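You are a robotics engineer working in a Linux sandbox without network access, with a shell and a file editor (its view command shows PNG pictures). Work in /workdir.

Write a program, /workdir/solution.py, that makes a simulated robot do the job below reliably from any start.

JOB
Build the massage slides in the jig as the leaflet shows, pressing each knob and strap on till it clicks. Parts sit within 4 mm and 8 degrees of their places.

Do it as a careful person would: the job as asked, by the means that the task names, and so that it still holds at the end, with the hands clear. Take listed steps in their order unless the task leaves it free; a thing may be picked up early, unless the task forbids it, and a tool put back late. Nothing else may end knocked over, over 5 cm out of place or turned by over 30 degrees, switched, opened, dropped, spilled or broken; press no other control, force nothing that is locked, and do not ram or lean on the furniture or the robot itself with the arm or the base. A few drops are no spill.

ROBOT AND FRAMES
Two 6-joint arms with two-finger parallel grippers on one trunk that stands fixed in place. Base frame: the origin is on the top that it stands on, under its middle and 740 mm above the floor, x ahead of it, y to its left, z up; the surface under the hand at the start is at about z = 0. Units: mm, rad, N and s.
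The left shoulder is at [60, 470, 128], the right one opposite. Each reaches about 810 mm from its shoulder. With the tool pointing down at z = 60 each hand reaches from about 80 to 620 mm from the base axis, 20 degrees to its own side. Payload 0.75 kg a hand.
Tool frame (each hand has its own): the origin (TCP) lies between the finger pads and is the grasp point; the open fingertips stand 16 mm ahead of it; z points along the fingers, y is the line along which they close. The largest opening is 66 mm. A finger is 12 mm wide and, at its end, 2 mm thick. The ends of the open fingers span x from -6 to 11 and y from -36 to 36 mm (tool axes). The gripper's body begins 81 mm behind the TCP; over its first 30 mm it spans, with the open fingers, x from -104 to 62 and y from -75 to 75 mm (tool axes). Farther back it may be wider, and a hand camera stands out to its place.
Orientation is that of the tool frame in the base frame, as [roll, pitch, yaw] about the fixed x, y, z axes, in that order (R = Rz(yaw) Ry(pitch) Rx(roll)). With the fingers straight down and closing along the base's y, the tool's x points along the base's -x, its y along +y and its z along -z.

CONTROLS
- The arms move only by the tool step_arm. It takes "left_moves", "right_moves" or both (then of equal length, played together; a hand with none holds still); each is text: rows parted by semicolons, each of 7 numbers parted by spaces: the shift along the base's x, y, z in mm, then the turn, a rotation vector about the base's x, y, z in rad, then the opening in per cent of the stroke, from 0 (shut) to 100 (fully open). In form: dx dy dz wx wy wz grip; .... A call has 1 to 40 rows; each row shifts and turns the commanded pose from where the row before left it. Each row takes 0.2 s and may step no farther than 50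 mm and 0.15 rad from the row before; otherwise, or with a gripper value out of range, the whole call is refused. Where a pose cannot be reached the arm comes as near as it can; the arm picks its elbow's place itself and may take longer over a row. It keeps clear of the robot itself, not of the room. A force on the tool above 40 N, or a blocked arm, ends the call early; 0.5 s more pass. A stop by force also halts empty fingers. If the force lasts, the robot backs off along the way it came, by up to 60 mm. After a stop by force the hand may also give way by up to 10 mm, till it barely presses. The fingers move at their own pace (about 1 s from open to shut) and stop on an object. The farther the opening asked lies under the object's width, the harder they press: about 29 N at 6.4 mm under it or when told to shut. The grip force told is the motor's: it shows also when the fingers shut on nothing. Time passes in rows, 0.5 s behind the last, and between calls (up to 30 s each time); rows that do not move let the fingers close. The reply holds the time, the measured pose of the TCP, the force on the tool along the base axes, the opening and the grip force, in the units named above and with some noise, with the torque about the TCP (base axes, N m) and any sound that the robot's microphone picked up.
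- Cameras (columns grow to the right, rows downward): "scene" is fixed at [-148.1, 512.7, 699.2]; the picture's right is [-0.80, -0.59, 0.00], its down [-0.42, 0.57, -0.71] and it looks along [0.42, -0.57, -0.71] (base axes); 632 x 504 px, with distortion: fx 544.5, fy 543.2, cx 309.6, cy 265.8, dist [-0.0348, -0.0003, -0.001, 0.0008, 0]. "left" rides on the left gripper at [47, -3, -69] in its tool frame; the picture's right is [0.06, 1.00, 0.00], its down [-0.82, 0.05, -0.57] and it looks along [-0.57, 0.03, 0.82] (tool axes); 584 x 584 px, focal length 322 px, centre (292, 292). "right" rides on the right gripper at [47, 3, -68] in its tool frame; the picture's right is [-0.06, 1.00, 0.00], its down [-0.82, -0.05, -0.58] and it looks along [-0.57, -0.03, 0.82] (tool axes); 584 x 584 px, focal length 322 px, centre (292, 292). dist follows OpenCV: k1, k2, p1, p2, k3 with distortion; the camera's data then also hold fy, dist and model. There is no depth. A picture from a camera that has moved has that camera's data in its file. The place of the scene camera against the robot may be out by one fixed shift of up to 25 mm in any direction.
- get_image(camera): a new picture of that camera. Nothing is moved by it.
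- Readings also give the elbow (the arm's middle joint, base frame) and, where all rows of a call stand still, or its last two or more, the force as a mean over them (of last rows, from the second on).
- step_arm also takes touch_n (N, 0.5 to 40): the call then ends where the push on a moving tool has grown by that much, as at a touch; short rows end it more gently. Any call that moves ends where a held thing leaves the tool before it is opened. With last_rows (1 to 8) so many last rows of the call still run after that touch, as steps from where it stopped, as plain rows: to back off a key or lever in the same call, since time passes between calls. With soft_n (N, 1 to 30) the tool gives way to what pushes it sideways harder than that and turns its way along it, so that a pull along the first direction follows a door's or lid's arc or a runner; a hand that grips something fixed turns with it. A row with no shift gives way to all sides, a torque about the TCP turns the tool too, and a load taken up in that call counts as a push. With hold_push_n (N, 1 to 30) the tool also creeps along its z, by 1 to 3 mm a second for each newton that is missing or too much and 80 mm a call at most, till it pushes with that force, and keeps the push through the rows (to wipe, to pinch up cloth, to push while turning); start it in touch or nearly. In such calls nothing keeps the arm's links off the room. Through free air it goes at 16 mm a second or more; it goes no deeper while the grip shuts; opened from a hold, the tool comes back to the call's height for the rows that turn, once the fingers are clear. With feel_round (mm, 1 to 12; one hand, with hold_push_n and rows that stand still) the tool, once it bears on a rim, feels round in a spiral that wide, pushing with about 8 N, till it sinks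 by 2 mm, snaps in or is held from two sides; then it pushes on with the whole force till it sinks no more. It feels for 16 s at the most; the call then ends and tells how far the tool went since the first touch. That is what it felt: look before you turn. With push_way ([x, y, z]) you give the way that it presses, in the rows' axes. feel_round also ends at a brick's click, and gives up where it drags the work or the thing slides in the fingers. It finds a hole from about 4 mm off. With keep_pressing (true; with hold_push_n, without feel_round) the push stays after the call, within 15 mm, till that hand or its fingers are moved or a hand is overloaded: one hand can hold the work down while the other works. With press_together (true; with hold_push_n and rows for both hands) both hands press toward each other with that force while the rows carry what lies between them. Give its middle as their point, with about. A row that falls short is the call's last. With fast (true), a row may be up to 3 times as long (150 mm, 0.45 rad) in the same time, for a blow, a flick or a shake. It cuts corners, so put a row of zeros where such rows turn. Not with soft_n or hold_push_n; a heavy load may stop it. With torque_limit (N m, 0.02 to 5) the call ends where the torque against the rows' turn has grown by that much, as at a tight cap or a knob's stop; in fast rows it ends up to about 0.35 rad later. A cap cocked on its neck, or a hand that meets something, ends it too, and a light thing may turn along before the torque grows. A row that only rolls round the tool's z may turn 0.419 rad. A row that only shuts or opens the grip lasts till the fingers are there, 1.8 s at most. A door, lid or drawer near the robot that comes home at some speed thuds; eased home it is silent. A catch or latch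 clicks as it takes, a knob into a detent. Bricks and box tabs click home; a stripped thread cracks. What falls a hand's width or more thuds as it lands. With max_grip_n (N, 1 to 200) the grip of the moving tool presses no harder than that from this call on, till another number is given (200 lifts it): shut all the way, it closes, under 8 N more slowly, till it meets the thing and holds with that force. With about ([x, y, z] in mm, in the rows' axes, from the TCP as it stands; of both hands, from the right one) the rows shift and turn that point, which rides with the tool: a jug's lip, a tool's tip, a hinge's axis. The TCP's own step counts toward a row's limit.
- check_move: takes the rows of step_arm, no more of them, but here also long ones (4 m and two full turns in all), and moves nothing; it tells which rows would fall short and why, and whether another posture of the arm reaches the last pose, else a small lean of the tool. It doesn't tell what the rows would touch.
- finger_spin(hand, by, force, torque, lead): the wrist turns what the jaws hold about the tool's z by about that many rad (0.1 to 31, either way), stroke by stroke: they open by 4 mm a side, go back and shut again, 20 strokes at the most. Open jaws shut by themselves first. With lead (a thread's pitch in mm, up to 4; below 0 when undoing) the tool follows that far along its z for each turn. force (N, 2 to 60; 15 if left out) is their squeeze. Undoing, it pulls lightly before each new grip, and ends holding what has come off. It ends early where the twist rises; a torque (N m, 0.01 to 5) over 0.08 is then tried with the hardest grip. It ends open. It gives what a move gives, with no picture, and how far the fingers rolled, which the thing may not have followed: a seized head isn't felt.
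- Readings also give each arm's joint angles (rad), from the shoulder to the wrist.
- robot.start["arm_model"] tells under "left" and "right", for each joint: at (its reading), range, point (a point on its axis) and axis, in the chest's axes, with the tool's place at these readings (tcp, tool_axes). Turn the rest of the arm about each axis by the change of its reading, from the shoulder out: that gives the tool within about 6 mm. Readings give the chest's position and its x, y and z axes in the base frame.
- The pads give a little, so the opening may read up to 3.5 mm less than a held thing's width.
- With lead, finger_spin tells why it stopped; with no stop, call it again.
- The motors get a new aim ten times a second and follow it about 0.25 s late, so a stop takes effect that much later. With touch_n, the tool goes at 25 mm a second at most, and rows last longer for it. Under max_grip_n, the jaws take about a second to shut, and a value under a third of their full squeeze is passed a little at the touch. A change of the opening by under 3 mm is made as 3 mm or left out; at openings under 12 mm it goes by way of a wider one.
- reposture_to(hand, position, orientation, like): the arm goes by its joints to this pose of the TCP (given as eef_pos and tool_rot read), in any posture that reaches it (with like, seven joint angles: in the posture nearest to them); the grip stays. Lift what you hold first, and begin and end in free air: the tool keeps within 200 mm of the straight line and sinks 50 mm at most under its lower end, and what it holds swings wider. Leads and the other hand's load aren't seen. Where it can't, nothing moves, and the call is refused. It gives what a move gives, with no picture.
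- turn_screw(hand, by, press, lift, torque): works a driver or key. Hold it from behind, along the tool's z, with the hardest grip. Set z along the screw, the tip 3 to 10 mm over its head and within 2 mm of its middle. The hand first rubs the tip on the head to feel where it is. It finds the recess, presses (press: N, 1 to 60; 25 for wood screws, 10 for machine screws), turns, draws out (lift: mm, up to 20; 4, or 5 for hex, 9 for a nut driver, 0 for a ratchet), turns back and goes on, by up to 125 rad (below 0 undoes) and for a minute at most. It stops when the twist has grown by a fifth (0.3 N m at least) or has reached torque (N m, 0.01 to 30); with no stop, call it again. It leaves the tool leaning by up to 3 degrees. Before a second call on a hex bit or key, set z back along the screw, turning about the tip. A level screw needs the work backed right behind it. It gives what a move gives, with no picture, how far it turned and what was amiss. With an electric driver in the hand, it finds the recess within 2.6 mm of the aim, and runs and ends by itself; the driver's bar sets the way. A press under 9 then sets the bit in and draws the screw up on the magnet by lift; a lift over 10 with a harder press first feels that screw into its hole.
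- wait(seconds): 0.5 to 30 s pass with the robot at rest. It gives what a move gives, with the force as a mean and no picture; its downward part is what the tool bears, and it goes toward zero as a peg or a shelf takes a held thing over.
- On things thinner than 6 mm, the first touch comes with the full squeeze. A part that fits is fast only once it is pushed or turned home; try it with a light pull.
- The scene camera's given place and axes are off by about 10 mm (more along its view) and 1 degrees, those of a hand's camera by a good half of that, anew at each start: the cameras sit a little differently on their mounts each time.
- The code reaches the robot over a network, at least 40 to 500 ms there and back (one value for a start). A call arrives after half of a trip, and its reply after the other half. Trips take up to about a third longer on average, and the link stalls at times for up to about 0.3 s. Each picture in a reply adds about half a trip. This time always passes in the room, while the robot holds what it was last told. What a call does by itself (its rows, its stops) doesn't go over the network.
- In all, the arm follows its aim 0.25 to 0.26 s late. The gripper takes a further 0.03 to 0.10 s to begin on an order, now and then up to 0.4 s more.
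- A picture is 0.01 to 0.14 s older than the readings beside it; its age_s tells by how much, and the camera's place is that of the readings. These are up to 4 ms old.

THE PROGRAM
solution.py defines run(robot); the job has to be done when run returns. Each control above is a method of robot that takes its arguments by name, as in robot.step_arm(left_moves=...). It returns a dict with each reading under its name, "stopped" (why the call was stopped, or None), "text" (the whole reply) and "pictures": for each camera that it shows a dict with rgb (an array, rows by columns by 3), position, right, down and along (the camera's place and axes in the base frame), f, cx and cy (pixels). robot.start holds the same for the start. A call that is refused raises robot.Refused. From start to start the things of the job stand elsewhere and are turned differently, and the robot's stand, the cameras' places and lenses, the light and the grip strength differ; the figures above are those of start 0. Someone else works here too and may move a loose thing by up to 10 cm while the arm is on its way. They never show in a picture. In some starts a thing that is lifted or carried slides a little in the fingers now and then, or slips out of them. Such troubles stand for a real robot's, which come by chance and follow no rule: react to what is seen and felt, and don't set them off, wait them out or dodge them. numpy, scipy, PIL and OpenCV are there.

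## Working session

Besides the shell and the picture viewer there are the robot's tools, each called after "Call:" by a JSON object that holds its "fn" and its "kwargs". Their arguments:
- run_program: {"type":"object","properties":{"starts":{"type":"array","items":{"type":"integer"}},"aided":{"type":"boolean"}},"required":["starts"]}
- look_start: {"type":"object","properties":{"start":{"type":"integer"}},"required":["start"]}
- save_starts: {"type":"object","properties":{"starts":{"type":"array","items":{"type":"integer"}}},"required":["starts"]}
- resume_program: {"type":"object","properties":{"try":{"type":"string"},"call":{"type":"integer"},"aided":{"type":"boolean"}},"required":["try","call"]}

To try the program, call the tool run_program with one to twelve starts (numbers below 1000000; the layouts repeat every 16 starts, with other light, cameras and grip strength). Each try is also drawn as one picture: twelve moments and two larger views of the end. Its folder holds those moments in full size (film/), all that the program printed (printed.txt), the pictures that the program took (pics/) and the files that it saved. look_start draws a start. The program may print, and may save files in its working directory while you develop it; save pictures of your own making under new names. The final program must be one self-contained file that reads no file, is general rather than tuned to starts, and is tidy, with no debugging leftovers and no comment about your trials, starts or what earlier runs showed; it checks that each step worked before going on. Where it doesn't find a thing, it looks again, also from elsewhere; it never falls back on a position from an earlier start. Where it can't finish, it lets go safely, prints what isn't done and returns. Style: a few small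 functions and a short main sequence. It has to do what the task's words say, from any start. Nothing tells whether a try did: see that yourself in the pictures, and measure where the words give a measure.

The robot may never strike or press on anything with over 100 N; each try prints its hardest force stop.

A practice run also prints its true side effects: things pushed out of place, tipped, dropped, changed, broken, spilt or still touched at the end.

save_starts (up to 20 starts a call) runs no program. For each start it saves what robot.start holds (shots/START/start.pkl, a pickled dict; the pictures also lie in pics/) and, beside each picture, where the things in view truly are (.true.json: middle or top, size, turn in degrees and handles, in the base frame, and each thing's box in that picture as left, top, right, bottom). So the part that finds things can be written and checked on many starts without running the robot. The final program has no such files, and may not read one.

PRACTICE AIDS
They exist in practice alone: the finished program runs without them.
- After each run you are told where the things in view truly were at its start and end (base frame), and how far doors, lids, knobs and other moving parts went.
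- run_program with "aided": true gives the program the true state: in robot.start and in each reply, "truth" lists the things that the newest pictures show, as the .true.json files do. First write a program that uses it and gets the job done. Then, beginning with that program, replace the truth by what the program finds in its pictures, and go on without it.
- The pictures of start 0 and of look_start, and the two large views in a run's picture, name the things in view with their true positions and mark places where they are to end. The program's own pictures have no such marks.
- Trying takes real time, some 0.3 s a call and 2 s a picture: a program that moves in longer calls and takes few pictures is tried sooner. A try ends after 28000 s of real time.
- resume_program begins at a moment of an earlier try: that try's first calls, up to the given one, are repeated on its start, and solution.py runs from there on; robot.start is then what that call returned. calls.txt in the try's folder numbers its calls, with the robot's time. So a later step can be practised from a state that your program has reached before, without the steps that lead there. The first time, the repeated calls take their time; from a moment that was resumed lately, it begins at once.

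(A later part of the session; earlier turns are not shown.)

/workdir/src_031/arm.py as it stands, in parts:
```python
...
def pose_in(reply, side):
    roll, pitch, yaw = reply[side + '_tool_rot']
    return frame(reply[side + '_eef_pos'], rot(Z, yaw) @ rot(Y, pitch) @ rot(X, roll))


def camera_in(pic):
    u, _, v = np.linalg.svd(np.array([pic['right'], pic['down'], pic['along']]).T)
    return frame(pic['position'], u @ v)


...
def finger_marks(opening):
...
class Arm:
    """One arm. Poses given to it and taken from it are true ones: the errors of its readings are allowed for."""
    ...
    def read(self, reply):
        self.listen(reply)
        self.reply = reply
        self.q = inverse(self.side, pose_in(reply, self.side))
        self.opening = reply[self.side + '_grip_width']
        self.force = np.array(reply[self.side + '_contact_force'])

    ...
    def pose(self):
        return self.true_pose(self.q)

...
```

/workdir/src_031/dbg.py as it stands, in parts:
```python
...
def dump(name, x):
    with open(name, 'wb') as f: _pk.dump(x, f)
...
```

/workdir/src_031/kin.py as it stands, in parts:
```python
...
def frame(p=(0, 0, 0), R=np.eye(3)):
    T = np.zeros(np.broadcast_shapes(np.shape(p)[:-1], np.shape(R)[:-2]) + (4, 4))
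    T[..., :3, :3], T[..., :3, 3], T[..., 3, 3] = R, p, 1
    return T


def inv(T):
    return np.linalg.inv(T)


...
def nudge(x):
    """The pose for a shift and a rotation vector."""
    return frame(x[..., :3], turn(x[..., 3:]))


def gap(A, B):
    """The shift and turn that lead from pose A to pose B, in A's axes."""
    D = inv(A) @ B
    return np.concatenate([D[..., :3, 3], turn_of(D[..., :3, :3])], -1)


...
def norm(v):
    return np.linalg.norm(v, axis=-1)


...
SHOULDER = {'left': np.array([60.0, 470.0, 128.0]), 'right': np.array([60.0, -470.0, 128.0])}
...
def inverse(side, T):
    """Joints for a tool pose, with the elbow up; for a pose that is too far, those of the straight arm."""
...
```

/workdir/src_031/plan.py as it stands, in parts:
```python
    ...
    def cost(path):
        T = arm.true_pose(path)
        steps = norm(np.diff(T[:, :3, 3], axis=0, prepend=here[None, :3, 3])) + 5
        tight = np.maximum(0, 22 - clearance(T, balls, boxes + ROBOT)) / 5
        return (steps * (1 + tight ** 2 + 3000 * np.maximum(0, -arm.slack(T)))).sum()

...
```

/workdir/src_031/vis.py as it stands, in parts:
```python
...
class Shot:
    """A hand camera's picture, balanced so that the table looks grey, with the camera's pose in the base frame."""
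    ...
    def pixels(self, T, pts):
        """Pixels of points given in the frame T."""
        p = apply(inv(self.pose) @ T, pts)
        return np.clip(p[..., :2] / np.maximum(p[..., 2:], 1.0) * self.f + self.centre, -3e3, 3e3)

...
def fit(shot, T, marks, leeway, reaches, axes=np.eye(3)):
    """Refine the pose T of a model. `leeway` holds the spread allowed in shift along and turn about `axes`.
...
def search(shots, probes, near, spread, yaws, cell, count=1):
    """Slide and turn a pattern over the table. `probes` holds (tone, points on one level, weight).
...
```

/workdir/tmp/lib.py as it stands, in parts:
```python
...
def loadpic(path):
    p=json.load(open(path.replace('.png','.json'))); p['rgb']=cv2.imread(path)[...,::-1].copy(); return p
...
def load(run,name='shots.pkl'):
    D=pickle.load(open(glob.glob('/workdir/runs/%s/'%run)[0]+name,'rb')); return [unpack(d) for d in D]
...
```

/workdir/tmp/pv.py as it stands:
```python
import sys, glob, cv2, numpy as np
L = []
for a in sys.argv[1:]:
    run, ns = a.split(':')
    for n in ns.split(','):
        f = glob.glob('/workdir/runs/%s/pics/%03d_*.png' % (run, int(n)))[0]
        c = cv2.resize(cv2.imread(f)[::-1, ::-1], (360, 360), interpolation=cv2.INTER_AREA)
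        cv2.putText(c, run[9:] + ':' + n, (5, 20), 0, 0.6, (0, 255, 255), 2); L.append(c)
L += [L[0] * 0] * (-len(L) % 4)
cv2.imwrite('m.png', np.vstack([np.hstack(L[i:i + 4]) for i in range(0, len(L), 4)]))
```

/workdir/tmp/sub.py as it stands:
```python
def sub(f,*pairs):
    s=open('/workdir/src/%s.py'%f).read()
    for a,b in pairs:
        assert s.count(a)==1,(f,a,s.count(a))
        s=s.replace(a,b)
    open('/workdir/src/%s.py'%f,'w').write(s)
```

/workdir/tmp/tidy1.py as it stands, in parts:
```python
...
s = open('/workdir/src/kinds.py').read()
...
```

View /workdir/tmp/m.png

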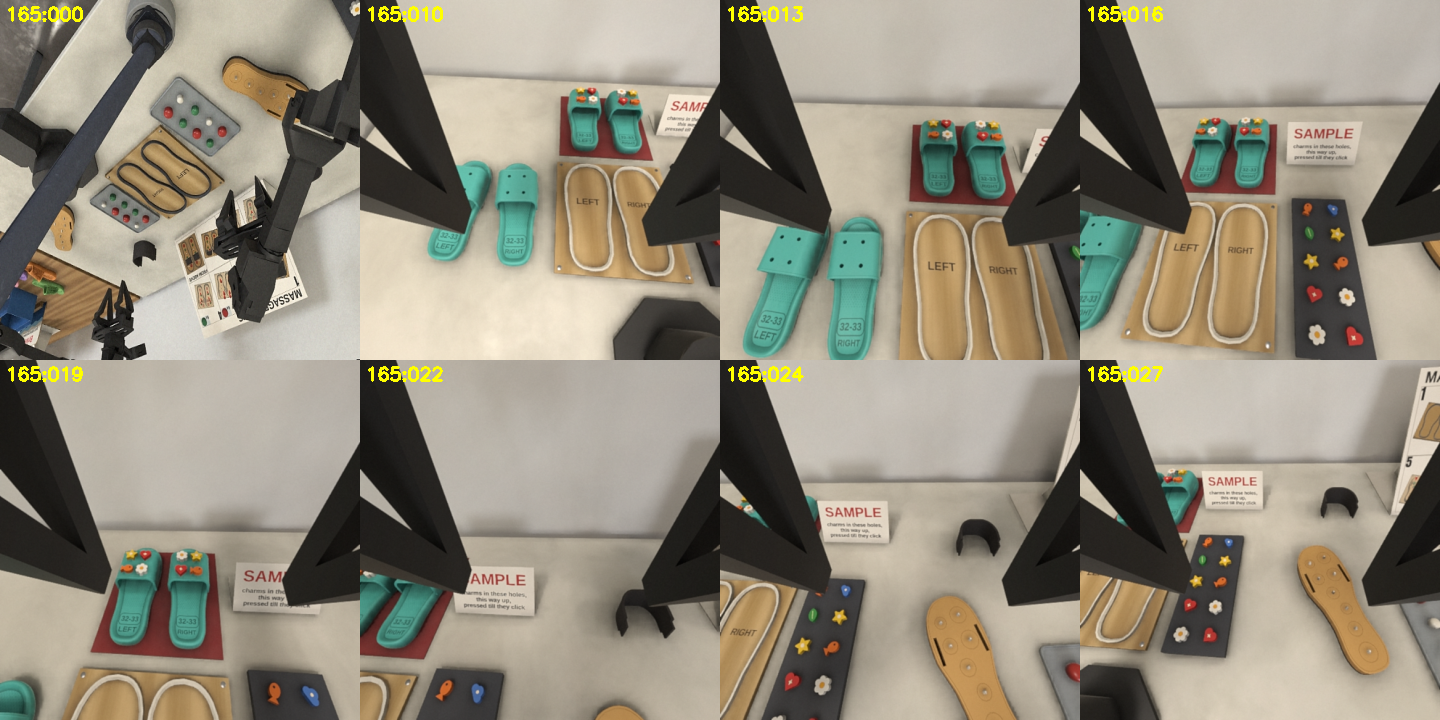

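```bash
cd /workdir/tmp; sed -n 75,208p ../src/vis.py; cat > t37.py <<'E'
from lib import *
def first_shots(run, side):
    """The survey shots of a run, rebuilt from its saved pictures (the stated mount is the same in every picture)."""
    fs=sorted(f for f in glob.glob('/workdir/runs/%s/pics/*_%s.png'%(run,side)) if '/000_' not in f)[:7]
    return [loadpic(f) for f in fs]
p=first_shots('032_start165','left')[0]; print({k:v for k,v in p.items() if k!='rgb'})
E
python3 t37.py; head -5 ../runs/032_start165/calls.txt
```

```text
class Solid:
    """A closed surface, given as a grid of points that wraps round in both directions."""

    def __init__(self, grid, spacing=2.5):
        self.grid = g = np.asarray(grid, float)
        self.quads = np.stack([g, np.roll(g, -1, 0), np.roll(g, (-1, -1), (0, 1)), np.roll(g, -1, 1)], 2)
        self.normals = np.cross(self.quads[:, :, 2] - self.quads[:, :, 0], self.quads[:, :, 3] - self.quads[:, :, 1])
        self.spacing = spacing

    def mask(self, shot, T):
        mask = np.zeros(shot.free.shape, np.uint8)
        ahead = (apply(inv(shot.pose) @ T, self.quads)[..., 2] > 20).any(2)
        for quad in (shot.pixels(T, self.quads[ahead & (norm(self.normals) > 1e-6)]) * 8).astype(np.int32):
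            cv2.fillConvexPoly(mask, quad, 1, shift=3)
        return mask

    def contour(self, shot, T):
        """Points and tangents of the outline as seen, running so that the inside is on the first side."""
        eye = (inv(T) @ shot.pose)[:3, 3]
        front = ((eye - self.quads.mean(2)) * self.normals).sum(2) > 1e-9
        a, b = [], []
        for axis in (0, 1):
            edge = front != np.roll(front, 1, axis)
            a.append(self.grid[edge])
            b.append(np.roll(self.grid, -1, 1 - axis)[edge])
        a, b = np.vstack(a), np.vstack(b)
        pts, tangents = along_segments(a, b, self.spacing)
        uv, normal = image_normals(shot, T, pts, tangents)
        mask = self.mask(shot, T)
        first, second = (shot.at(mask, (uv + s * normal)[None])[0] > 0 for s in (-2, 2))
        keep = first != second
        return pts[keep], (tangents * np.where(first, 1, -1)[:, None])[keep]


def along_segments(a, b, spacing):
    count = np.ceil(np.linalg.norm(b - a, axis=1) / spacing - 0.05).astype(int)
    i = np.repeat(np.arange(len(a)), count)
    t = (np.arange(len(i)) - np.repeat(np.cumsum(count) - count, count) + 0.5) / count[i]
    d = (b - a)[i]
    return a[i] + t[:, None] * d, d / np.linalg.norm(d, axis=1)[:, None]


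def along_loop(loop, spacing):
    return along_segments(loop, np.roll(loop, -1, 0), spacing)


def image_normals(shot, T, pts, tangents):
    """Pixels and unit normals; the normals point outward for a loop that runs anticlockwise as seen."""
    uv = shot.pixels(T, pts)
    d = shot.pixels(T, pts + 0.1 * tangents) - uv
    return uv, np.c_[-d[:, 1], d[:, 0]] / (np.linalg.norm(d, axis=1)[:, None] + 1e-9)


def find_marks(shot, T, pts, tangents, weights, is_line, reach):
    """Look across each model point for a dark line, or for an edge where the weighted colour falls outward.

    With a matrix of weights, any change of colour counts as an edge."""
    uv, normal = image_normals(shot, T, pts, tangents)
    seen = shot.sees(uv - 3 * normal) & shot.sees(uv + 3 * normal)
    pts, uv, normal = pts[seen], uv[seen], normal[seen]
    if not len(pts):
        return pts, uv, normal, np.zeros(0, bool)
    step = np.arange(-reach - 4, reach + 4.1, 0.5)
    line = uv[:, None] + step[None, :, None] * normal[:, None]
    side = (normal[:, ::-1] * [1, -1])[:, None]
    rgb = sum(shot.at(shot.rgb, line + k * side) for k in (-1, 0, 1)) / 3
    level = ndimage.maximum_filter1d(rgb.mean(2), 11, axis=1) + 10
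    tone = rgb @ np.float32(weights)
    slope = ndimage.gaussian_filter1d(tone, 2.0, axis=1, order=2 if is_line else 1)
    signal = (norm(slope) if slope.ndim == 3 else slope if is_line else -slope) / level
    if is_line:
        before, after = (np.roll(tone, k, 1) - tone for k in (-6, 6))
        signal *= ndimage.maximum_filter1d(np.minimum(before, after) > 0.35 * np.maximum(before, after), 3, axis=1)
    weak = 0.0015 if is_line else 0.008
    signal = (signal * shot.sees(line))[:, 7:-7]
    i = np.clip((signal * (1 - 0.4 * (step[7:-7] / reach) ** 2)).argmax(1), 1, signal.shape[1] - 2)
    rows = np.arange(len(pts))
    for _ in range(2):
        i = np.clip(i + np.sign(signal[rows, i + 1] - signal[rows, i - 1]).astype(int)
                    * (np.maximum(signal[rows, i + 1], signal[rows, i - 1]) > signal[rows, i]), 1, signal.shape[1] - 2)
    a, b, c = (signal[rows, i + k] for k in (-1, 0, 1))
    shift = step[7:-7][i] + 0.25 * np.clip((a - c) / np.minimum(a - 2 * b + c, -1e-9), -1, 1)
    return pts, uv + shift[:, None] * normal, normal, (b >= a) & (b >= c) & (b > weak)


def fit(shot, T, marks, leeway, reaches, axes=np.eye(3)):
    """Refine the pose T of a model. `leeway` holds the spread allowed in shift along and turn about `axes`.

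    Gives the pose, the share of the visible marks that agree with it, how many do, and how firmly they fix it."""
    start = T
    root = np.kron(np.eye(2), T[:3, :3].T @ axes) / leeway
    stiff = root @ root.T
    for reach in reaches:
        found = [find_marks(shot, T, *m, reach) for m in marks(shot, T) if len(m[0])]
        if sum(f[3].sum() for f in found) < 6:
            return Fit(start, 0.0, 0, None, shot)
        pts, goal, normal, ok = (np.concatenate(x) for x in zip(*found))
        for scale in reach * np.array([0.6, 0.35, 0.2, 0.15]):
            C = inv(shot.pose) @ T
            p = apply(C, pts)
            miss = ((goal - shot.pixels(T, pts)) * normal).sum(1)
            g = np.c_[normal, -(normal * p[:, :2]).sum(1) / p[:, 2]] * shot.f / p[:, 2:] @ C[:3, :3]
            J = np.c_[g, np.cross(pts, g)]
            w = ok / (1 + (miss / (scale + 0.2)) ** 2) ** 2 / (1 + reach / 4) ** 2
            weight = J.T @ (w[:, None] * J) + stiff
            T = T @ nudge(np.linalg.solve(weight, J.T @ (w * miss) - stiff @ gap(start, T)))
    good = ok & (abs(miss) < np.maximum(1.2, 0.7 * shot.f / p[:, 2]))
    return Fit(T, good.mean(), int(good.sum()), weight, shot)


def search(shots, probes, near, spread, yaws, cell, count=1):
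    """Slide and turn a pattern over the table. `probes` holds (tone, points on one level, weight).

    Gives the best few (score, pose); a pattern that is wholly in view and right scores 1."""
    half = int(max(norm(pts[:, :2]).max() for _, pts, _ in probes) / cell) + 1
    steps = cell * np.arange(-half - spread // cell, half + spread // cell + 1)
    tones = {name: [np.dstack([s.tone(name), s.free]) for s in shots] for name in {p[0] for p in probes}}
    views = [sum(s.from_above(tone, pts[0, 2], near[0] + steps, near[1] + steps) for s, tone in zip(shots, tones[name]))
             for name, pts, _ in probes]
    views = [view[..., 0] / np.maximum(view[..., 1], 1) for view in views]
    scores = np.zeros((len(yaws), len(steps) - 2 * half, len(steps) - 2 * half), np.float32)
    for (k, yaw), (view, (_, pts, weight)) in product(enumerate(yaws), zip(views, probes)):
        kernel = np.zeros((2 * half + 1,) * 2, np.float32)
        np.add.at(kernel, tuple((np.rint(pts @ rot(Z, yaw).T / cell).astype(int) + half).T[:2]), weight / len(pts))
        scores[k] += cv2.matchTemplate(view, kernel, cv2.TM_CCORR)
    scores /= sum(abs(p[2]) for p in probes)
    best, found = scores.max(0), []
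    for _ in range(count):
        i, j = np.unravel_index(best.argmax(), best.shape)
        place = (near[0] + steps[half + i], near[1] + steps[half + j], 0)
        found.append((float(best[i, j]), frame(place, rot(Z, yaws[scores[:, i, j].argmax()]))))
        best[np.hypot(*np.ogrid[-i:len(best) - i, -j:len(best) - j]) < half] = -1
    return found
{'position': [124.1, 688.5, 397.8], 'right': [-0.0611, 0.9981, -0.007], 'down': [0.8185, 0.0541, 0.572], 'along': [0.5714, 0.0291, -0.8202], 'f': 322.1, 'cx': 292.0, 'cy': 292.0, 'age_s': 0.031}
1 0.9 s reposture_to
2 1.8 s reposture_to
3 6.8 s step_arm
4 15.6 s step_arm
5 24.3 s step_arm
```

Call:
{"fn": "save_starts", "kwargs": {"starts": [165]}}

```text
shots/165: start.pkl, pics/000_scene.true.json, pics/000_right.true.json, pics/000_left.true.json
```

```bash
cd /workdir/tmp; cat > t37.py <<'E'
"""Replays learn_camera on the survey pictures of final runs."""
from lib import *
import os
START=pickle.load(open('/workdir/shots/165/start.pkl','rb'))
def survey_of(run, side, skip=0):
    a=Arm.__new__(Arm); a.side=side; a.errors=np.zeros(12); a.white=np.ones(3); a.opening=66.0; a.sightings=[]; a.sag=np.zeros(6)
    a.mount=a.stated_mount=inv(pose_in(START,side))@camera_in(START['pictures'][side])
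    fs=sorted(f for f in glob.glob('/workdir/runs/%s/pics/*_%s.png'%(run,side)) if '/000_' not in f and len(os.path.basename(f).split('_')[0])==3)[skip:skip+7]
    return a,[Shot(p,a,inverse(side,camera_in(p)@inv(a.stated_mount))) for p in map(loadpic,fs)]
def merged(shots):
    shot=copy(shots[0]); shot.free=shot.free.copy(); shot.rgb, shot.free[3:-3, 3:-3] = np.max([s.rgb for s in shots], 0), 1
    return shot
if __name__=='__main__':
    out={}
    for d in sorted(glob.glob('/workdir/runs/0[23][9012]_start*')):
        run=os.path.basename(d)
        if run[:3] not in('029','030','031','032'): continue
        for side in SHOULDER:
            a,S=survey_of(run,side)
            if len(S)<7: continue
            shot=merged(S); out[run,side]=shot
            f=fit(shot, shot.tool, finger_marks(shot.opening), [10] * 3 + [0.008] * 3,(60, 45, 45, 30, 20, 10, 5, 3, 2))
            g=gap(shot.tool,f.pose); tip=shot.pixels(f.pose,np.array([[3,0,16.]]))[0]-shot.pixels(shot.tool,np.array([[3,0,16.]]))[0]
            print(run[9:],side[0],'%.2f'%f.share,f.count,g[:3].round(1),np.degrees(g[3:]).round(1),tip.round(),end=' | ' if side=='left' else '\n')
    for s in out.values(): s.raw=None; s.rgb=s.rgb.astype(np.float16)
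    pickle.dump({k:vars(s)|{'arm':None} for k,s in out.items()},open('fingers.pkl','wb'))
E
python3 t37.py
```

```text
112 l 1.00 148 [-2.   0.9  7.7] [0.2 0.3 0.1] [ 2. -6.] | 112 r 1.00 148 [2.1 0.5 4.7] [-0.4 -0.1 -0.5] [  1. -14.]
113 l 1.00 148 [-5.5  0.4  8.3] [-0.5  0.2  0.4] [1. 3.] | 113 r 1.00 148 [-6.7  1.1  2.1] [-0.1  0.5 -0.2] [ 5. 16.]
114 l 1.00 148 [1.3 2.1 3. ] [ 0.2 -0.1 -0.3] [ 7. -8.] | 114 r 1.00 148 [-1.8 -4.9  6.4] [-0.1  0.  -0.3] [-15.  -3.]
115 l 1.00 148 [ 1.   0.8 -6.4] [-0.1 -0.   0. ] [3. 8.] | 115 r 1.00 148 [  9.2   7.1 -10.8] [-0.7 -0.3  0.5] [ 28. -14.]
116 l 1.00 148 [ 3.2 -6.1 -5. ] [-0.2  0.1  0.2] [-21.  -3.] | 116 r 1.00 148 [-7.6  2.4  4.8] [-0.4  0.3  0. ] [ 9. 14.]
117 l 1.00 148 [ 3.3  8.9 -8.5] [-0.2  0.2  0.1] [34.  6.] | 117 r 1.00 148 [-0.8  0.4  3.5] [-0.3  0.4 -0. ] [ 2. -3.]
118 l 1.00 148 [ 0.8 -1.5  0.4] [ 0.   0.  -0.2] [-5. -3.] | 118 r 1.00 148 [ 6.5  3.9 -4.8] [ 0.2 -0.   0.1] [ 13. -14.]
119 l 1.00 148 [1.8 2.3 0.9] [0.2 0.1 0.4] [ 8. -6.] | 119 r 1.00 148 [2.4 0.1 2.3] [-0.3 -0.  -0.3] [ -0. -11.]
120 l 1.00 148 [  9.3   3.7 -10. ] [ 0.2  0.1 -0.3] [ 17. -13.] | 120 r 1.00 148 [-4.  -0.6  7.9] [ 0.   0.2 -0.3] [-1. -0.]
121 l 1.00 148 [-2.6  0.9 -3.2] [-0.4 -0.1  0.1] [ 3. 13.] | 121 r 1.00 148 [ 3.4 -1.2  2.6] [-0.3 -0.1 -0.4] [ -5. -14.]
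122 l 1.00 148 [3.  6.1 0.3] [0.1 0.  0.5] [22. -9.] | 122 r 1.00 148 [ 9.1  5.7 -4.1] [-0.2  0.  -0.2] [ 20. -25.]
123 l 1.00 148 [-4.4 -5.2  0.6] [0.1 0.1 0.2] [-18.  11.] | 123 r 1.00 148 [-5.2  3.3  3.9] [-0.4  0.   0.2] [12.  8.]
124 l 1.00 148 [  4.3   0.4 -11.7] [-0.   0.4 -0.1] [2. 6.] | 124 r 1.00 148 [  1.3   8.  -11.9] [-0.5 -0.1  0.3] [32. 15.]
125 l 1.00 148 [-1.9 -9.1  1.5] [-0.  -0.3  0.2] [-31.   2.] | 125 r 1.00 148 [ 1.9 -4.1  1. ] [-0.3 -0.2  0. ] [-14.  -6.]
126 l 1.00 148 [ 3.1  1.3 -0.5] [-0.1  0.3  0.4] [ 5. -9.] | 126 r 1.00 148 [-9.7  1.2 10.2] [-0.5  0.1  0.1] [ 5. 11.]
127 l 1.00 148 [-9.4 -3.5  5.8] [ 0.3 -0.  -0. ] [-13.  17.] | 127 r 1.00 148 [ 2.9  1.4 -1.8] [-0.1  0.2  0.2] [ 4. -7.]
130 l 1.00 148 [ 5.4  0.1 -3.4] [-0.2  0.2  0.4] [  2. -12.] | 130 r 1.00 148 [-2.9  1.5  4.4] [-0.1  0.1 -0.3] [5. 1.]
131 l 1.00 148 [-0.2 -0.3  8.2] [0.3 0.1 0.1] [ -1. -12.] | 131 r 1.00 148 [ 1.4  2.8 -9.3] [-0.6  0.  -0. ] [11. 11.]
133 l 1.00 148 [-5.1 -1.   0.3] [ 0.  -0.2  0.3] [-4. 14.] | 133 r 1.00 148 [0.3 0.7 2.1] [-0.2 -0.  -0.2] [ 2. -4.]
134 l 1.00 148 [-3.2  0.3 -6. ] [0.3 0.  0.4] [ 0. 20.] | 134 r 1.00 148 [ 3.8  1.9 -5. ] [ 0.1  0.3 -0.4] [ 6. -4.]
140 l 1.00 148 [1.7 1.  6.8] [-0.   0.2  0.2] [  4. -15.] | 140 r 1.00 148 [-4.4  0.   3.5] [-0.1  0.2 -0. ] [1. 7.]
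141 l 1.00 148 [ 0.2 -5.2 -0.6] [-0.3 -0.1  0.5] [-17.  -1.] | 141 r 1.00 148 [-0.1  1.7  0.7] [-0.1 -0.1 -0.3] [ 6. -1.]
142 l 1.00 148 [ 3.2 -6.6 -6.8] [ 0.  -0.1  0.3] [-24.   0.] | 142 r 1.00 148 [-3.3  3.5 -1.6] [-0.3  0.  -0.5] [13. 12.]
143 l 1.00 148 [ 3.2 -1.9  0. ] [0.2 0.1 0.2] [ -6. -10.] | 143 r 1.00 148 [ 2.9 -0.8 -3.9] [-0.4  0.   0.3] [-3. -3.]
144 l 1.00 148 [ 4.3  6.9 -6.7] [0.2 0.  0.2] [26. -1.] | 144 r 1.00 148 [-8.7 -0.6  7.6] [-0.3  0.2  0.3] [-0. 13.]
145 l 1.00 148 [ 5.1 -2.5 -8.5] [0.4 0.3 0.4] [-9. -3.] | 145 r 1.00 148 [ 0.6 -1.   1.5] [-0.4  0.   0.1] [-3. -4.]
146 l 1.00 148 [ 2.2 -4.3  6.3] [-0.2  0.4  0.4] [-13. -17.] | 146 r 1.00 148 [ 2.1 -1.9  7.8] [-0.2  0.   0. ] [ -7. -17.]
147 l 1.00 148 [-3.1  2.4 -1.4] [-0.   0.2  0.2] [ 8. 12.] | 147 r 1.00 148 [ 1.8  7.4 -1.1] [-0.3 -0.2 -0.2] [26. -5.]
148 l 1.00 148 [ 1.7  0.1 -2.9] [0.2 0.3 0.5] [ 1. -1.] | 148 r 1.00 148 [1.5 6.5 1.2] [-0.  -0.3 -0.5] [22. -8.]
149 l 1.00 148 [-0.2 -0.4 -9.7] [-0.3 -0.3  0.1] [-1. 18.] | 149 r 1.00 148 [-1.   1.3  8.1] [-0.2  0.2 -0.4] [  4. -10.]
150 l 1.00 148 [ 4.6 -0.2 -3.5] [-0.3  0.1  0.1] [ 1. -9.] | 150 r 1.00 148 [-4.6 -0.8 -2.7] [-0.2  0.   0. ] [-2. 18.]
151 l 1.00 148 [ 0.6  1.7 -1.3] [0.2 0.2 0. ] [6. 0.] | 151 r 1.00 148 [-5.1 -6.8  5.3] [-0.   0.2  0.2] [-21.   8.]
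152 l 1.00 148 [ 6.2 -2.9 -4.8] [ 0.5  0.1 -0.1] [-10. -13.] | 152 r 1.00 148 [-8.3 -4.4  8.7] [ 0.2 -0.2 -0.1] [-12.  11.]
153 l 1.00 148 [ 0.9  3.2 -8. ] [-0.1 -0.3  0.1] [12. 12.] | 153 r 1.00 148 [ 1.9  2.5 -0.8] [-0.6 -0.1 -0.2] [ 9. -5.]
154 l 1.00 148 [-7.9 -2.8  2.9] [-0.1 -0.2  0.2] [-10.  18.] | 154 r 1.00 148 [-12.4  -0.6   6.3] [ 0.5  0.3 -0.6] [-0. 25.]
155 l 1.00 148 [-3.3  4.9 -0.8] [ 0.1 -0.   0.4] [16. 12.] | 155 r 1.00 148 [-6.8  2.6  5.9] [-0.   0.2 -0.1] [ 9. 10.]
160 l 1.00 148 [-10.4   2.9   2.4] [-0.5 -0.2  0.5] [ 8. 26.] | 160 r 1.00 148 [ 3.9 -3.5  2.3] [-0.   0.2 -0. ] [-13. -15.]
161 l 1.00 148 [-7.1 -1.4 -3.4] [ 0.1 -0.2  0.1] [-6. 27.] | 161 r 1.00 148 [ 0.2 -7.1  0.6] [ 0.1  0.2 -0.2] [-24.  -1.]
162 l 1.00 148 [ 8.9 -7.4 -8.5] [-0.2 -0.2  0.2] [-27. -17.] | 162 r 1.00 148 [-1.5 -5.5 -3. ] [0.  0.  0.3] [-19.  11.]
163 l 1.00 148 [-2.5  1.  11.4] [-0.4  0.1 -0.2] [ 3. -9.] | 163 r 1.00 148 [-0.1 -4.7 -1.5] [-0.1  0.1 -0.3] [-16.   3.]
165 l 0.39 58 [  1.8   1.8 -14.3] [-0.2  0.1  0. ] [ 8. 21.] | 166 l 1.00 148 [ 0.9 -0.5  3.7] [-0.   0.3  0.4] [-1. -9.] | 166 r 1.00 148 [-4.6  2.6 10.8] [ 0.3  0.3 -0.5] [ 8. -3.]
168 l 1.00 148 [ 2.5 -5.3  3.4] [ 0.3  0.1 -0. ] [-18. -14.] | 168 r 1.00 148 [-4.7  0.9  6.5] [ 0.   0.4 -0.2] [3. 3.]
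170 l 1.00 148 [-1.2  3.5  7.6] [-0.1 -0.3 -0.1] [11. -7.] | 170 r 1.00 148 [ 2.4 -5.3 -3.2] [ 0.   0.1 -0. ] [-19.  -1.]
172 l 1.00 148 [-1.8  3.6 -5.8] [-0.5  0.3  0.7] [13. 16.] | 172 r 1.00 148 [-0.2 -4.7 -1. ] [ 0.1  0.2 -0.2] [-16.   3.]
173 l 1.00 148 [ 2.3  2.9 -2.3] [ 0.2  0.1 -0.1] [11. -3.] | 173 r 1.00 148 [-0.8 -7.2  4.6] [0.4 0.4 0. ] [-24.  -4.]
174 l 1.00 148 [-2.   1.7  5.5] [ 0.1 -0.3  0. ] [ 5. -2.] | 174 r 1.00 148 [  5.9   4.5 -10.8] [-0.6 -0.1 -0.2] [17. -2.]
182 l 1.00 148 [ 8.4  7.7 -2.6] [ 0.1  0.5 -0.6] [ 30. -22.] | 182 r 1.00 148 [-4.4 -0.1  5.4] [-0.2  0.  -0.2] [1. 5.]
```

```bash
cd /workdir/tmp; cat > t38.py <<'E'
from lib import *
D=pickle.load(open('fingers.pkl','rb'))
def shot_of(v):
    s=Shot.__new__(Shot); vars(s).update(v); s.rgb=s.rgb.astype(np.float32); return s
def old(shot,T): return fit(shot,T,finger_marks(66.),[10]*3+[.008]*3,(60,45,45,30,20,10,5,3,2))
def new(shot,T):
    return max((fit(shot,T@frame(p),finger_marks(66.),[10]*3+[.008]*3,(60,45,45,30,20,10,5,3,2)) for p in product((0,-12,12),repeat=3)),key=lambda f:f.count)
s=shot_of(D['032_start165','left']); t0=time.time(); f=new(s,s.tool); print('165',f.share,f.count,gap(s.tool,f.pose)[:3],np.degrees(gap(s.tool,f.pose)[3:]),time.time()-t0)
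rng=np.random.default_rng(0); diffs=[]; res=[]
for k,v in D.items():
    s=shot_of(v); ref=new(s,s.tool); o=old(s,s.tool)
    if o.share>.9: diffs.append(gap(o.pose,ref.pose))
    T=ref.pose@nudge(np.r_[rng.normal(size=3)*11,rng.normal(size=3)*.006]); e=norm(gap(T,ref.pose)[:3])
    a,b=old(s,T),new(s,T); res.append((e,a.share,b.share,norm(gap(b.pose@frame((3,0,16)),ref.pose@frame((3,0,16)))[:3])))
print('new vs old on real cases',abs(np.array(diffs)).max(0)*[1,1,1,57,57,57])
r=np.array(res); print('old fails',np.sort(r[r[:,1]<.9,0]).round()); print('new fails',r[r[:,2]<.9]); print('max tip diff',r[r[:,2]>.9,3].max(),'max err',r[:,0].max())
E
python3 t38.py
```

```text
165 1.0 148 [ 15.28  -6.   -13.05] [0.17 0.52 0.34] 0.7391228675842285
new vs old on real cases [0. 0. 0. 0. 0. 0.]
old fails [16. 17. 17. 17. 18. 18. 18. 19. 21. 21. 21. 22. 22. 24. 24. 24. 25. 25. 26. 26. 27. 27. 28. 28. 29. 29. 30. 32. 33. 34. 35.]
new fails []
max tip diff 0.29293307011170977 max err 35.0964462891619
```

```bash
cd /workdir/tmp; python3 - <<'E'
from sub import sub
sub('arm',("""        found = fit(shot, shot.tool, finger_marks(shot.opening), [10] * 3 + [0.008] * 3,
                    (60, 45, 45, 30, 20, 10, 5, 3, 2))
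""","""        marks, reaches = finger_marks(shot.opening), (60, 45, 45, 30, 20, 10, 5, 3, 2)
        found = max((fit(shot, shot.tool @ frame(shift), marks, [10] * 3 + [0.008] * 3, reaches)
                     for shift in product((0, -12, 12), repeat=3)), key=lambda f: f.count)
"""))
E
ls ../runs/032_start161/pics | grep png | sort -n | awk -F_ '$1>=700' | sed 's/_left.png/l/;s/_right.png/r/' | tr '\n' ' '; echo; ls ../runs/032_start161/film
```

```text
712l 724l 731l 742l 744l 751l 755l 766l 768l 777l 783l 785l 807l 824l 842l 851r 853r 855r 860l 863l 865l 870r 872r 874r 876r 881l 883l 889r 891r 893r 896r 900l 902l 906r 910r 912r 916l 919l 924r 927r 931l 933l 936l 940r 943l 946r 948r 951r 954r 957r 960r 963r 965r 967r 969r 974l 978r 980r 983r 985r 987r 991l 993l 997r 1000r 1002r 1006l 1010l 1015r 1018r 1021l 1023l 1026l 1030r 1033l 1038l 1043l 1049l 1052l 1061l 
00_0s.png
01_60s.png
02_159s.png
03_232s.png
04_397s.png
05_561s.png
06_858s.png
07_1173s.png
08_1455s.png
09_1718s.png
10_2125s.png
11_2405s.png
```

```bash
cd /workdir/tmp; python3 pv.py 032_start161:783,785,807,824,842,851,860,863,1026,1033,1038,1043,1049,1052,1061
```

```text
(no output)
```

View /workdir/tmp/m.png

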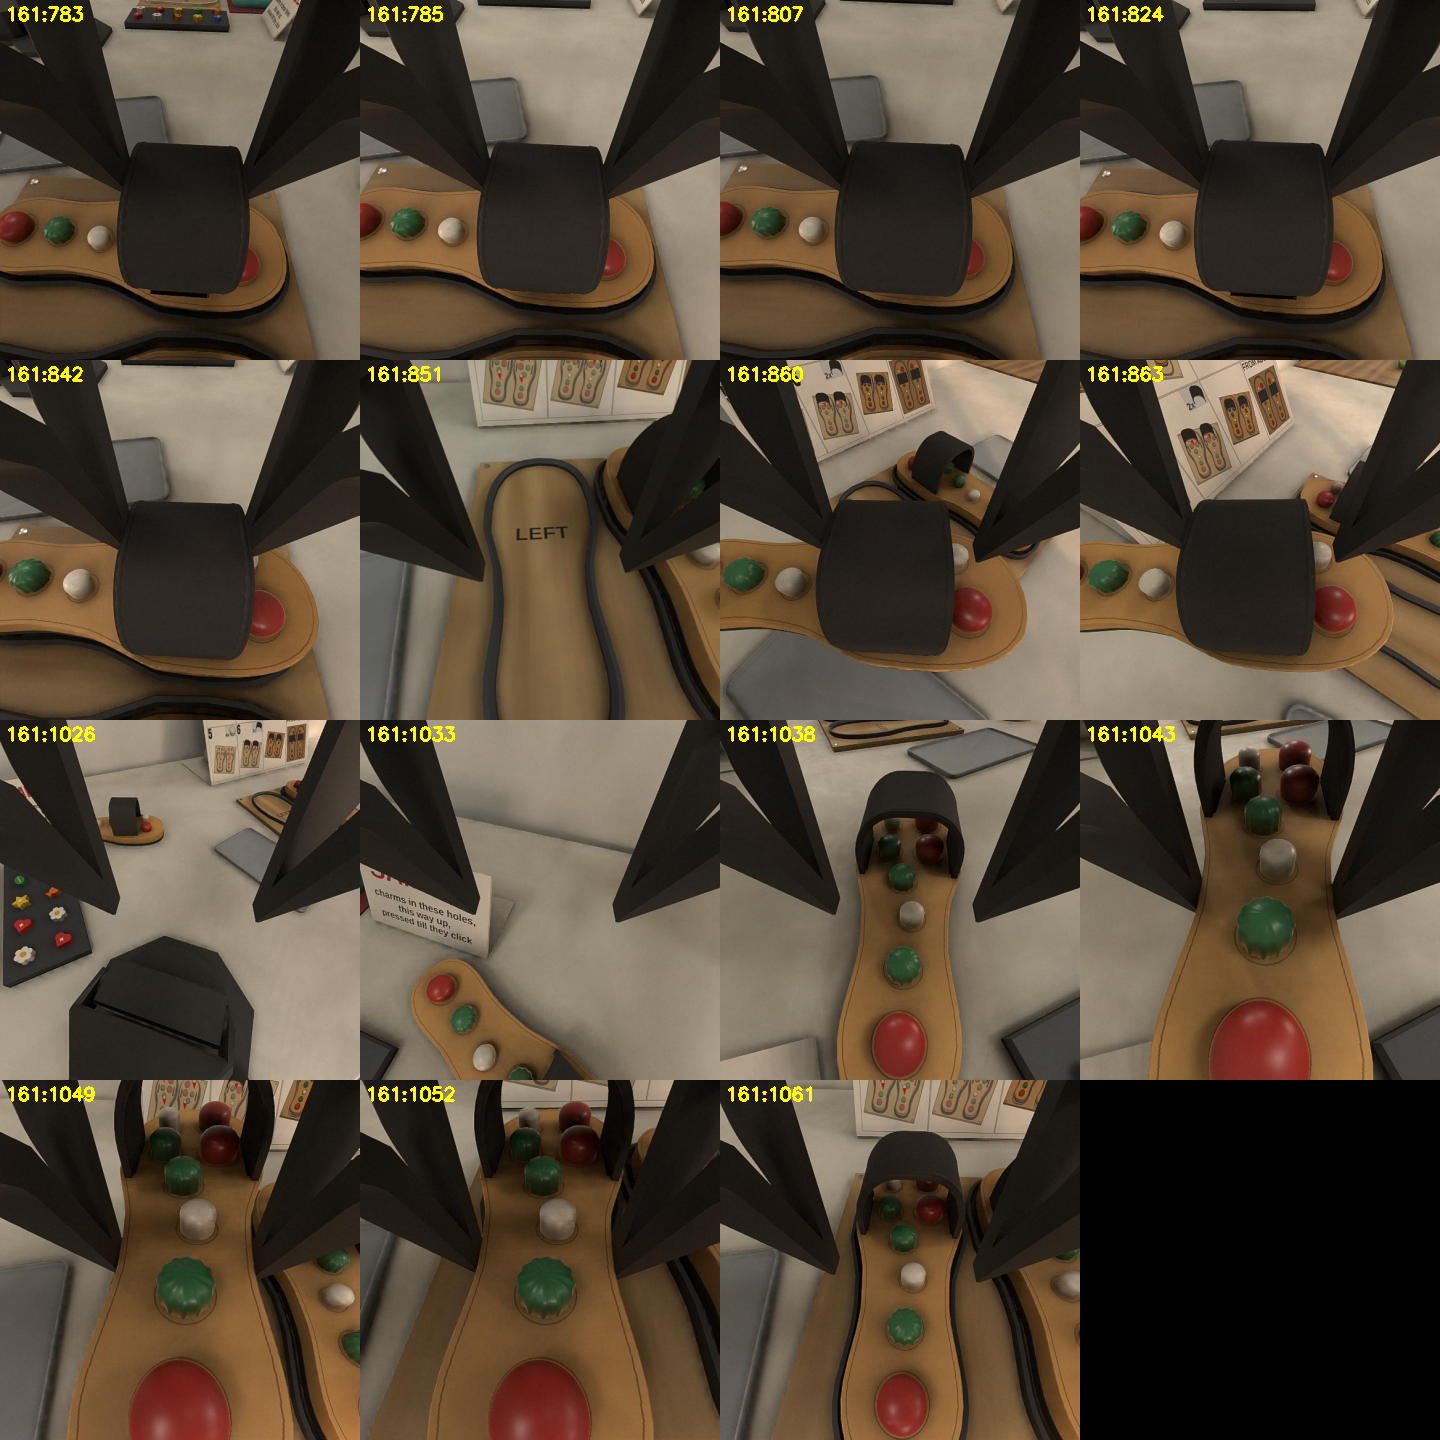

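```bash
cd /workdir; cat b.sh build.sh src/dev.py src/dbg.py src/cfg.py; cat tmp/l2.sh; sed -n '755,815p' runs/032_start161/calls.txt | tr '\n' ';'
```

```text
#!/bin/bash
cd /workdir; ./build.sh kin vis models arm kinds calib plan world work dbg cfg dev
#!/bin/bash
# usage: build.sh part1 part2 ...
cd /workdir; for p in "$@"; do cat src/$p.py; done > solution.py; python3 -c "import ast;ast.parse(open('/workdir/solution.py').read())"


DROP = 0
def run(robot):
    robot = Logged(robot)
    try:
        if SAVED:
            bench, first = restored(robot)
        else:
            bench, first = Bench(robot), 0
            bench.get_to_know()
        while bench.to_do:
            step = bench.to_do[0]
            work_on(bench, step)
            if step.done: LOG('DONE', bench.steps.index(step), step.kind.name)
        LOG('ALL DONE'); print('all done')
    except Exception as e:
        LOG(_tb.format_exc()); print(repr(e))
    bench.leave()


import pickle as _pk, time as _tm, traceback as _tb
np.set_printoptions(suppress=True, linewidth=220, precision=2)
class Logged:
    """dev only: records every call"""
    me = None
    def __init__(self, robot):
        self._r = robot; self.start = robot.start; self.Refused = robot.Refused; self.n = 0; self.truth = robot.start.get('truth'); Logged.me = self; self.last = robot.start
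    def dropped(self, k):
        if not DROP or len(k) > 1: return None
        (key, text), = k.items(); side = key.split('_')[0]; rows = text.split(';')
        if len(rows) < 2 or float(rows[0].split()[-1]) > 0 or self.last[side + '_grip_width'] < 2 or self.last[side + '_grip_width'] > 60: return None
        if not hasattr(self, 'dice') or callable(self.dice): self.dice = np.random.default_rng(int(abs(self.start['left_contact_force'][0] * 1e3 + self.start['right_eef_pos'][1] * 1e4)) + int(self.start['pictures']['left']['rgb'].sum()))
        if self.dice.random() > DROP / (1 if len(rows) >= 7 else 12): return None
        cut = self.dice.integers(1, len(rows))
        r = self._r.step_arm(**{key: ';'.join(rows[:cut] + ['0 0 0 0 0 0 0'])})
        LOG('DROP', r[side + '_eef_pos'], r[side + '_grip_width'])
        wide = min(100, (r[side + '_grip_width'] + 18) / .66)
        r = self._r.step_arm(**{key: ';'.join(['0 0 0 0 0 0 %f' % wide] * 4)})
        r = dict(self._r.step_arm(**{key: ';'.join(['0 0 0 0 0 0 0'] * 4)})); r['stopped'] = 'dropped'; self.n += 2
        return r
    def __getattr__(self, name):
        def call(**k):
            r = self.dropped(k) if name == 'step_arm' else None
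            r = r or getattr(self._r, name)(**k); self.n += 1
            if r.get('truth'): self.truth = r['truth']
            if name != 'get_image': self.last = r
            lines = [l[:200] for l in r['text'].split('\n') if l and 'joints allow' not in l and not l.startswith(('left_', 'right_', 'chest', 'clock', 'stops so far'))]
            if name == 'get_image': lines = [l for l in lines if 'heard' in l]
            if lines: LOG('   said:', lines)
            return r
        return call
_log = open('log.txt', 'w'); _t0 = _tm.time(); _kept = open('kept.pkl', 'wb')
def LOG(*a):
    print('[%d %ds]' % (Logged.me.n, _tm.time() - _t0), *[round(float(x), 2) if isinstance(x, (float, np.floating)) else x for x in a], file=_log, flush=True)
def dump(name, x):
    with open(name, 'wb') as f: _pk.dump(x, f)
def KEEP(shot, tag, kind, pose, **k):
    if shot is None: return
    a = shot.arm
    _pk.dump(dict(jpg=cv2.imencode('.jpg', shot.raw, [1, 97])[1], white=a.white.copy(), q=shot.q.copy(), side=a.side, mount=a.mount.copy(), opening=shot.opening, truth=a.robot.truth, n=a.robot.n, errors=a.errors.copy(), tag=tag, kind=kind.name, pose=pose, free=cv2.imencode('.png', shot.free)[1], **k), _kept); _kept.flush()
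def near_truth(thing):
    c = [(np.array(t['centre']) - thing.at, t['tilt']) for t in (Logged.me.truth or []) if thing.kind.name.split()[0] in t['name'] and norm(np.array(t['centre']) - thing.at) < 60]
    return min(c, key=lambda x: norm(x[0])) if c else None
_states = open('states.pkl', 'wb')
def STATE(bench, job):
    _pk.dump(dict(n=Logged.me.n, job=job, arms=[{k: v for k, v in vars(a).items() if k not in ('robot', 'sightings', 'reply')} for a in bench.arms],
                  things=[(t.kind.name, t.pose, None) for t in bench.things], steps=[(s.done, s.moves, s.failures) for s in bench.steps], working=bench.working and bench.working.side), _states); _states.flush()
def restored(robot):
    import base64, zlib
    d = _pk.loads(zlib.decompress(base64.b64decode(SAVED)))
    kinds = {k.name: k for k in [*SOLES.values(), *KNOBS.values(), STRAP, JIG, TRAY, LEAFLET]}
    init, Arm.__init__ = Arm.__init__, lambda *a: None
    bench = Bench(robot); Arm.__init__ = init
    for a, v in zip(bench.arms, d['arms']):
        vars(a).update(v); a.robot = robot; a.sightings = []
        a.sounds = v.get('sounds', []); a.reply = robot.start; a.adrift = v.get('adrift', False)
    for name, pose, placed in d['things']:
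        if placed is None or 'sole' in name: bench.things.append(Thing(kinds[name], pose))
    for i, s in enumerate(bench.steps):
        s.done, s.moves, s.failures = d['steps'][i] if 'steps' in d else (i < d['job'], 0, 0)
    bench.jig = bench.all(JIG)[0]; bench.working = {a.side: a for a in bench.arms}.get(d['working'])
    robot.n += d['n']
    return bench, d['job']
_joints = open('joints.pkl', 'wb')
def JOINTS(arm, reply, aims, rows, options):
    _pk.dump(dict(n=Logged.me.n, side=arm.side, before=arm.q.copy(), aims=np.array(aims), aim=arm.aim.copy(), q=inverse(arm.side, pose_in(reply, arm.side)), rows=rows, force=np.array(reply[arm.side + '_contact_force']), moment=reply[arm.side + '_moment'], opening=reply[arm.side + '_grip_width'], opt=bool(options), sag=arm.sag.copy(), grip=arm.grip), _joints); _joints.flush()
SKIP = ()
SAVED = None
#!/bin/bash
# l2.sh RUN from to [grep-v]
awk -F'[][ ]' -v a=$2 -v b=$3 '$2>=a && $2<=b' ../runs/$1/log.txt | grep -v "${4:-down\|push\|base\|inf inf\|slid?}" | sed 's/np.int64//g; s/array//; s/ [0-9]*s\]/]/; s/  */ /g; s/\. / /g; s/-0 /0 /g' | cut -c1-150
755 1501.2 s step_arm;756 1502.1 s step_arm;757 1502.2 s get_image;758 1503.3 s step_arm;759 1504.3 s step_arm;760 1505.2 s step_arm;761 1506.2 s step_arm;762 1507.4 s step_arm;763 1508.4 s step_arm;764 1509.3 s step_arm;765 1510.5 s step_arm;766 1511.7 s step_arm;767 1512.9 s step_arm;768 1514.1 s step_arm;769 1515.2 s step_arm;770 1516.4 s step_arm;771 1517.6 s step_arm;772 1519.0 s step_arm;773 1520.0 s step_arm;774 1520.1 s get_image;775 1521.3 s step_arm;776 1522.5 s step_arm;777 1523.5 s step_arm;778 1524.5 s step_arm;779 1525.4 s step_arm;780 1526.4 s step_arm;781 1527.4 s step_arm;782 1528.6 s step_arm;783 1529.7 s step_arm;784 1530.9 s step_arm;785 1532.1 s step_arm;786 1533.3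 s step_arm;787 1534.5 s step_arm;788 1535.7 s step_arm;789 1537.0 s step_arm;790 1538.0 s step_arm;791 1538.1 s get_image;792 1539.6 s step_arm;793 1540.6 s step_arm;794 1542.2 s step_arm;795 1543.8 s step_arm;796 1552.6 s step_arm;797 1558.0 s step_arm;798 1566.8 s step_arm;799 1570.6 s step_arm;800 1570.7 s get_image;801 1574.6 s step_arm;802 1574.7 s get_image;803 1581.9 s step_arm;804 1582.0 s get_image;805 1594.7 s step_arm;806 1598.9 s step_arm;807 1607.7 s step_arm;808 1610.0 s step_arm;809 1610.1 s get_image;810 1621.9 s step_arm;811 1621.9 s get_image;812 1628.7 s step_arm;813 1628.8 s get_image;814 1643.1 s step_arm;815 1648.7 s step_arm;
```

```bash
cd /workdir/tmp; cat > t39.py <<'E'
"""Strap presses in the dev logs: arm, number of failed aims."""
import glob,re,os,sys
for d in sorted(sum((glob.glob('/workdir/runs/%s_start*'%r) for r in sys.argv[1:]),[])):
    if not os.path.exists(d+'/log.txt'): continue
    L=open(d+'/log.txt').read().split('\n'); out=[]; kind=None; rims=0
    for l in L:
        m=re.search(r'plan (\w+ ?\w*?) \d+ cost.*grip \(np.int64\((\d)\), np.int64\((\d+)\)',l)
        if m: kind=m.group(1); g='lr'[int(m.group(2))]+m.group(3); rims=0
        if '   rim' in l: rims+=1
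        if 'DONE' in l and kind and (rims or 'strap' in l): out.append('%s:%s:%d'%(kind.split()[0],g,rims))
    n=int(d.split('start')[1]); print(os.path.basename(d),'L%d'%(n%16),' '.join(out))
E
python3 t39.py 023 027 028
```

```text
023_start32 L0 strap:r0:0 strap:r0:0
023_start34 L2 strap:r0:0 strap:r0:2 strap:r0:2
023_start35 L3 red:l0:1 strap:r0:0 strap:r0:0
023_start37 L5 strap:r0:0 strap:r0:0
023_start38 L6 
023_start39 L7 strap:r0:1 strap:r0:0
023_start41 L9 strap:r0:0 strap:l0:0
023_start42 L10 strap:r0:0 strap:r0:0
023_start44 L12 
023_start45 L13 strap:r0:0 strap:r0:0
023_start46 L14 red:r0:1 strap:r0:0 strap:r0:0
023_start47 L15 strap:r0:3 strap:l0:0
027_start65 L1 strap:r0:0 strap:l1:0
027_start66 L2 green:r0:1 strap:r0:0 strap:r0:0
027_start68 L4 strap:r0:0 strap:r0:0
027_start70 L6 strap:r0:2 strap:r0:0
027_start72 L8 green:r0:1 strap:r0:0 strap:l1:0
027_start74 L10 strap:r0:0 strap:r0:0
027_start75 L11 strap:r0:0 strap:l2:0
027_start79 L15 
027_start80 L0 green:r0:1 strap:r0:1 strap:r0:0
027_start83 L3 strap:r0:0 strap:r0:0
027_start85 L5 strap:r0:0 strap:r0:0
027_start92 L12 green:r1:1 strap:r0:0 strap:r0:0
028_start100 L4 white:l0:4 strap:r0:2 strap:r0:2 strap:r0:2
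028_start101 L5 strap:r0:0 strap:r0:0
028_start102 L6 strap:r0:0 strap:r0:0
028_start103 L7 red:r0:1 strap:r0:0 strap:r0:0
028_start104 L8 strap:r0:0 strap:l1:0
028_start105 L9 strap:r0:0 strap:l0:0
028_start108 L12 strap:r0:1 strap:r0:0
028_start110 L14 strap:r0:0 strap:r0:2 strap:r0:2
028_start96 L0 white:l0:1 strap:r0:0 strap:r0:0
028_start97 L1 red:l0:2 strap:r0:0 strap:l0:0
028_start98 L2 strap:r0:0 strap:r0:0
028_start99 L3 strap:r0:0 strap:l1:0
```

```bash
cd /workdir; cat src/cfg.py; ./b.sh; tail -5 solution.py
```

```text
SKIP = ()
SAVED = None
            if step.done: LOG('DONE', bench.steps.index(step), step.kind.name)
        LOG('ALL DONE'); print('all done')
    except Exception as e:
        LOG(_tb.format_exc()); print(repr(e))
    bench.leave()
```

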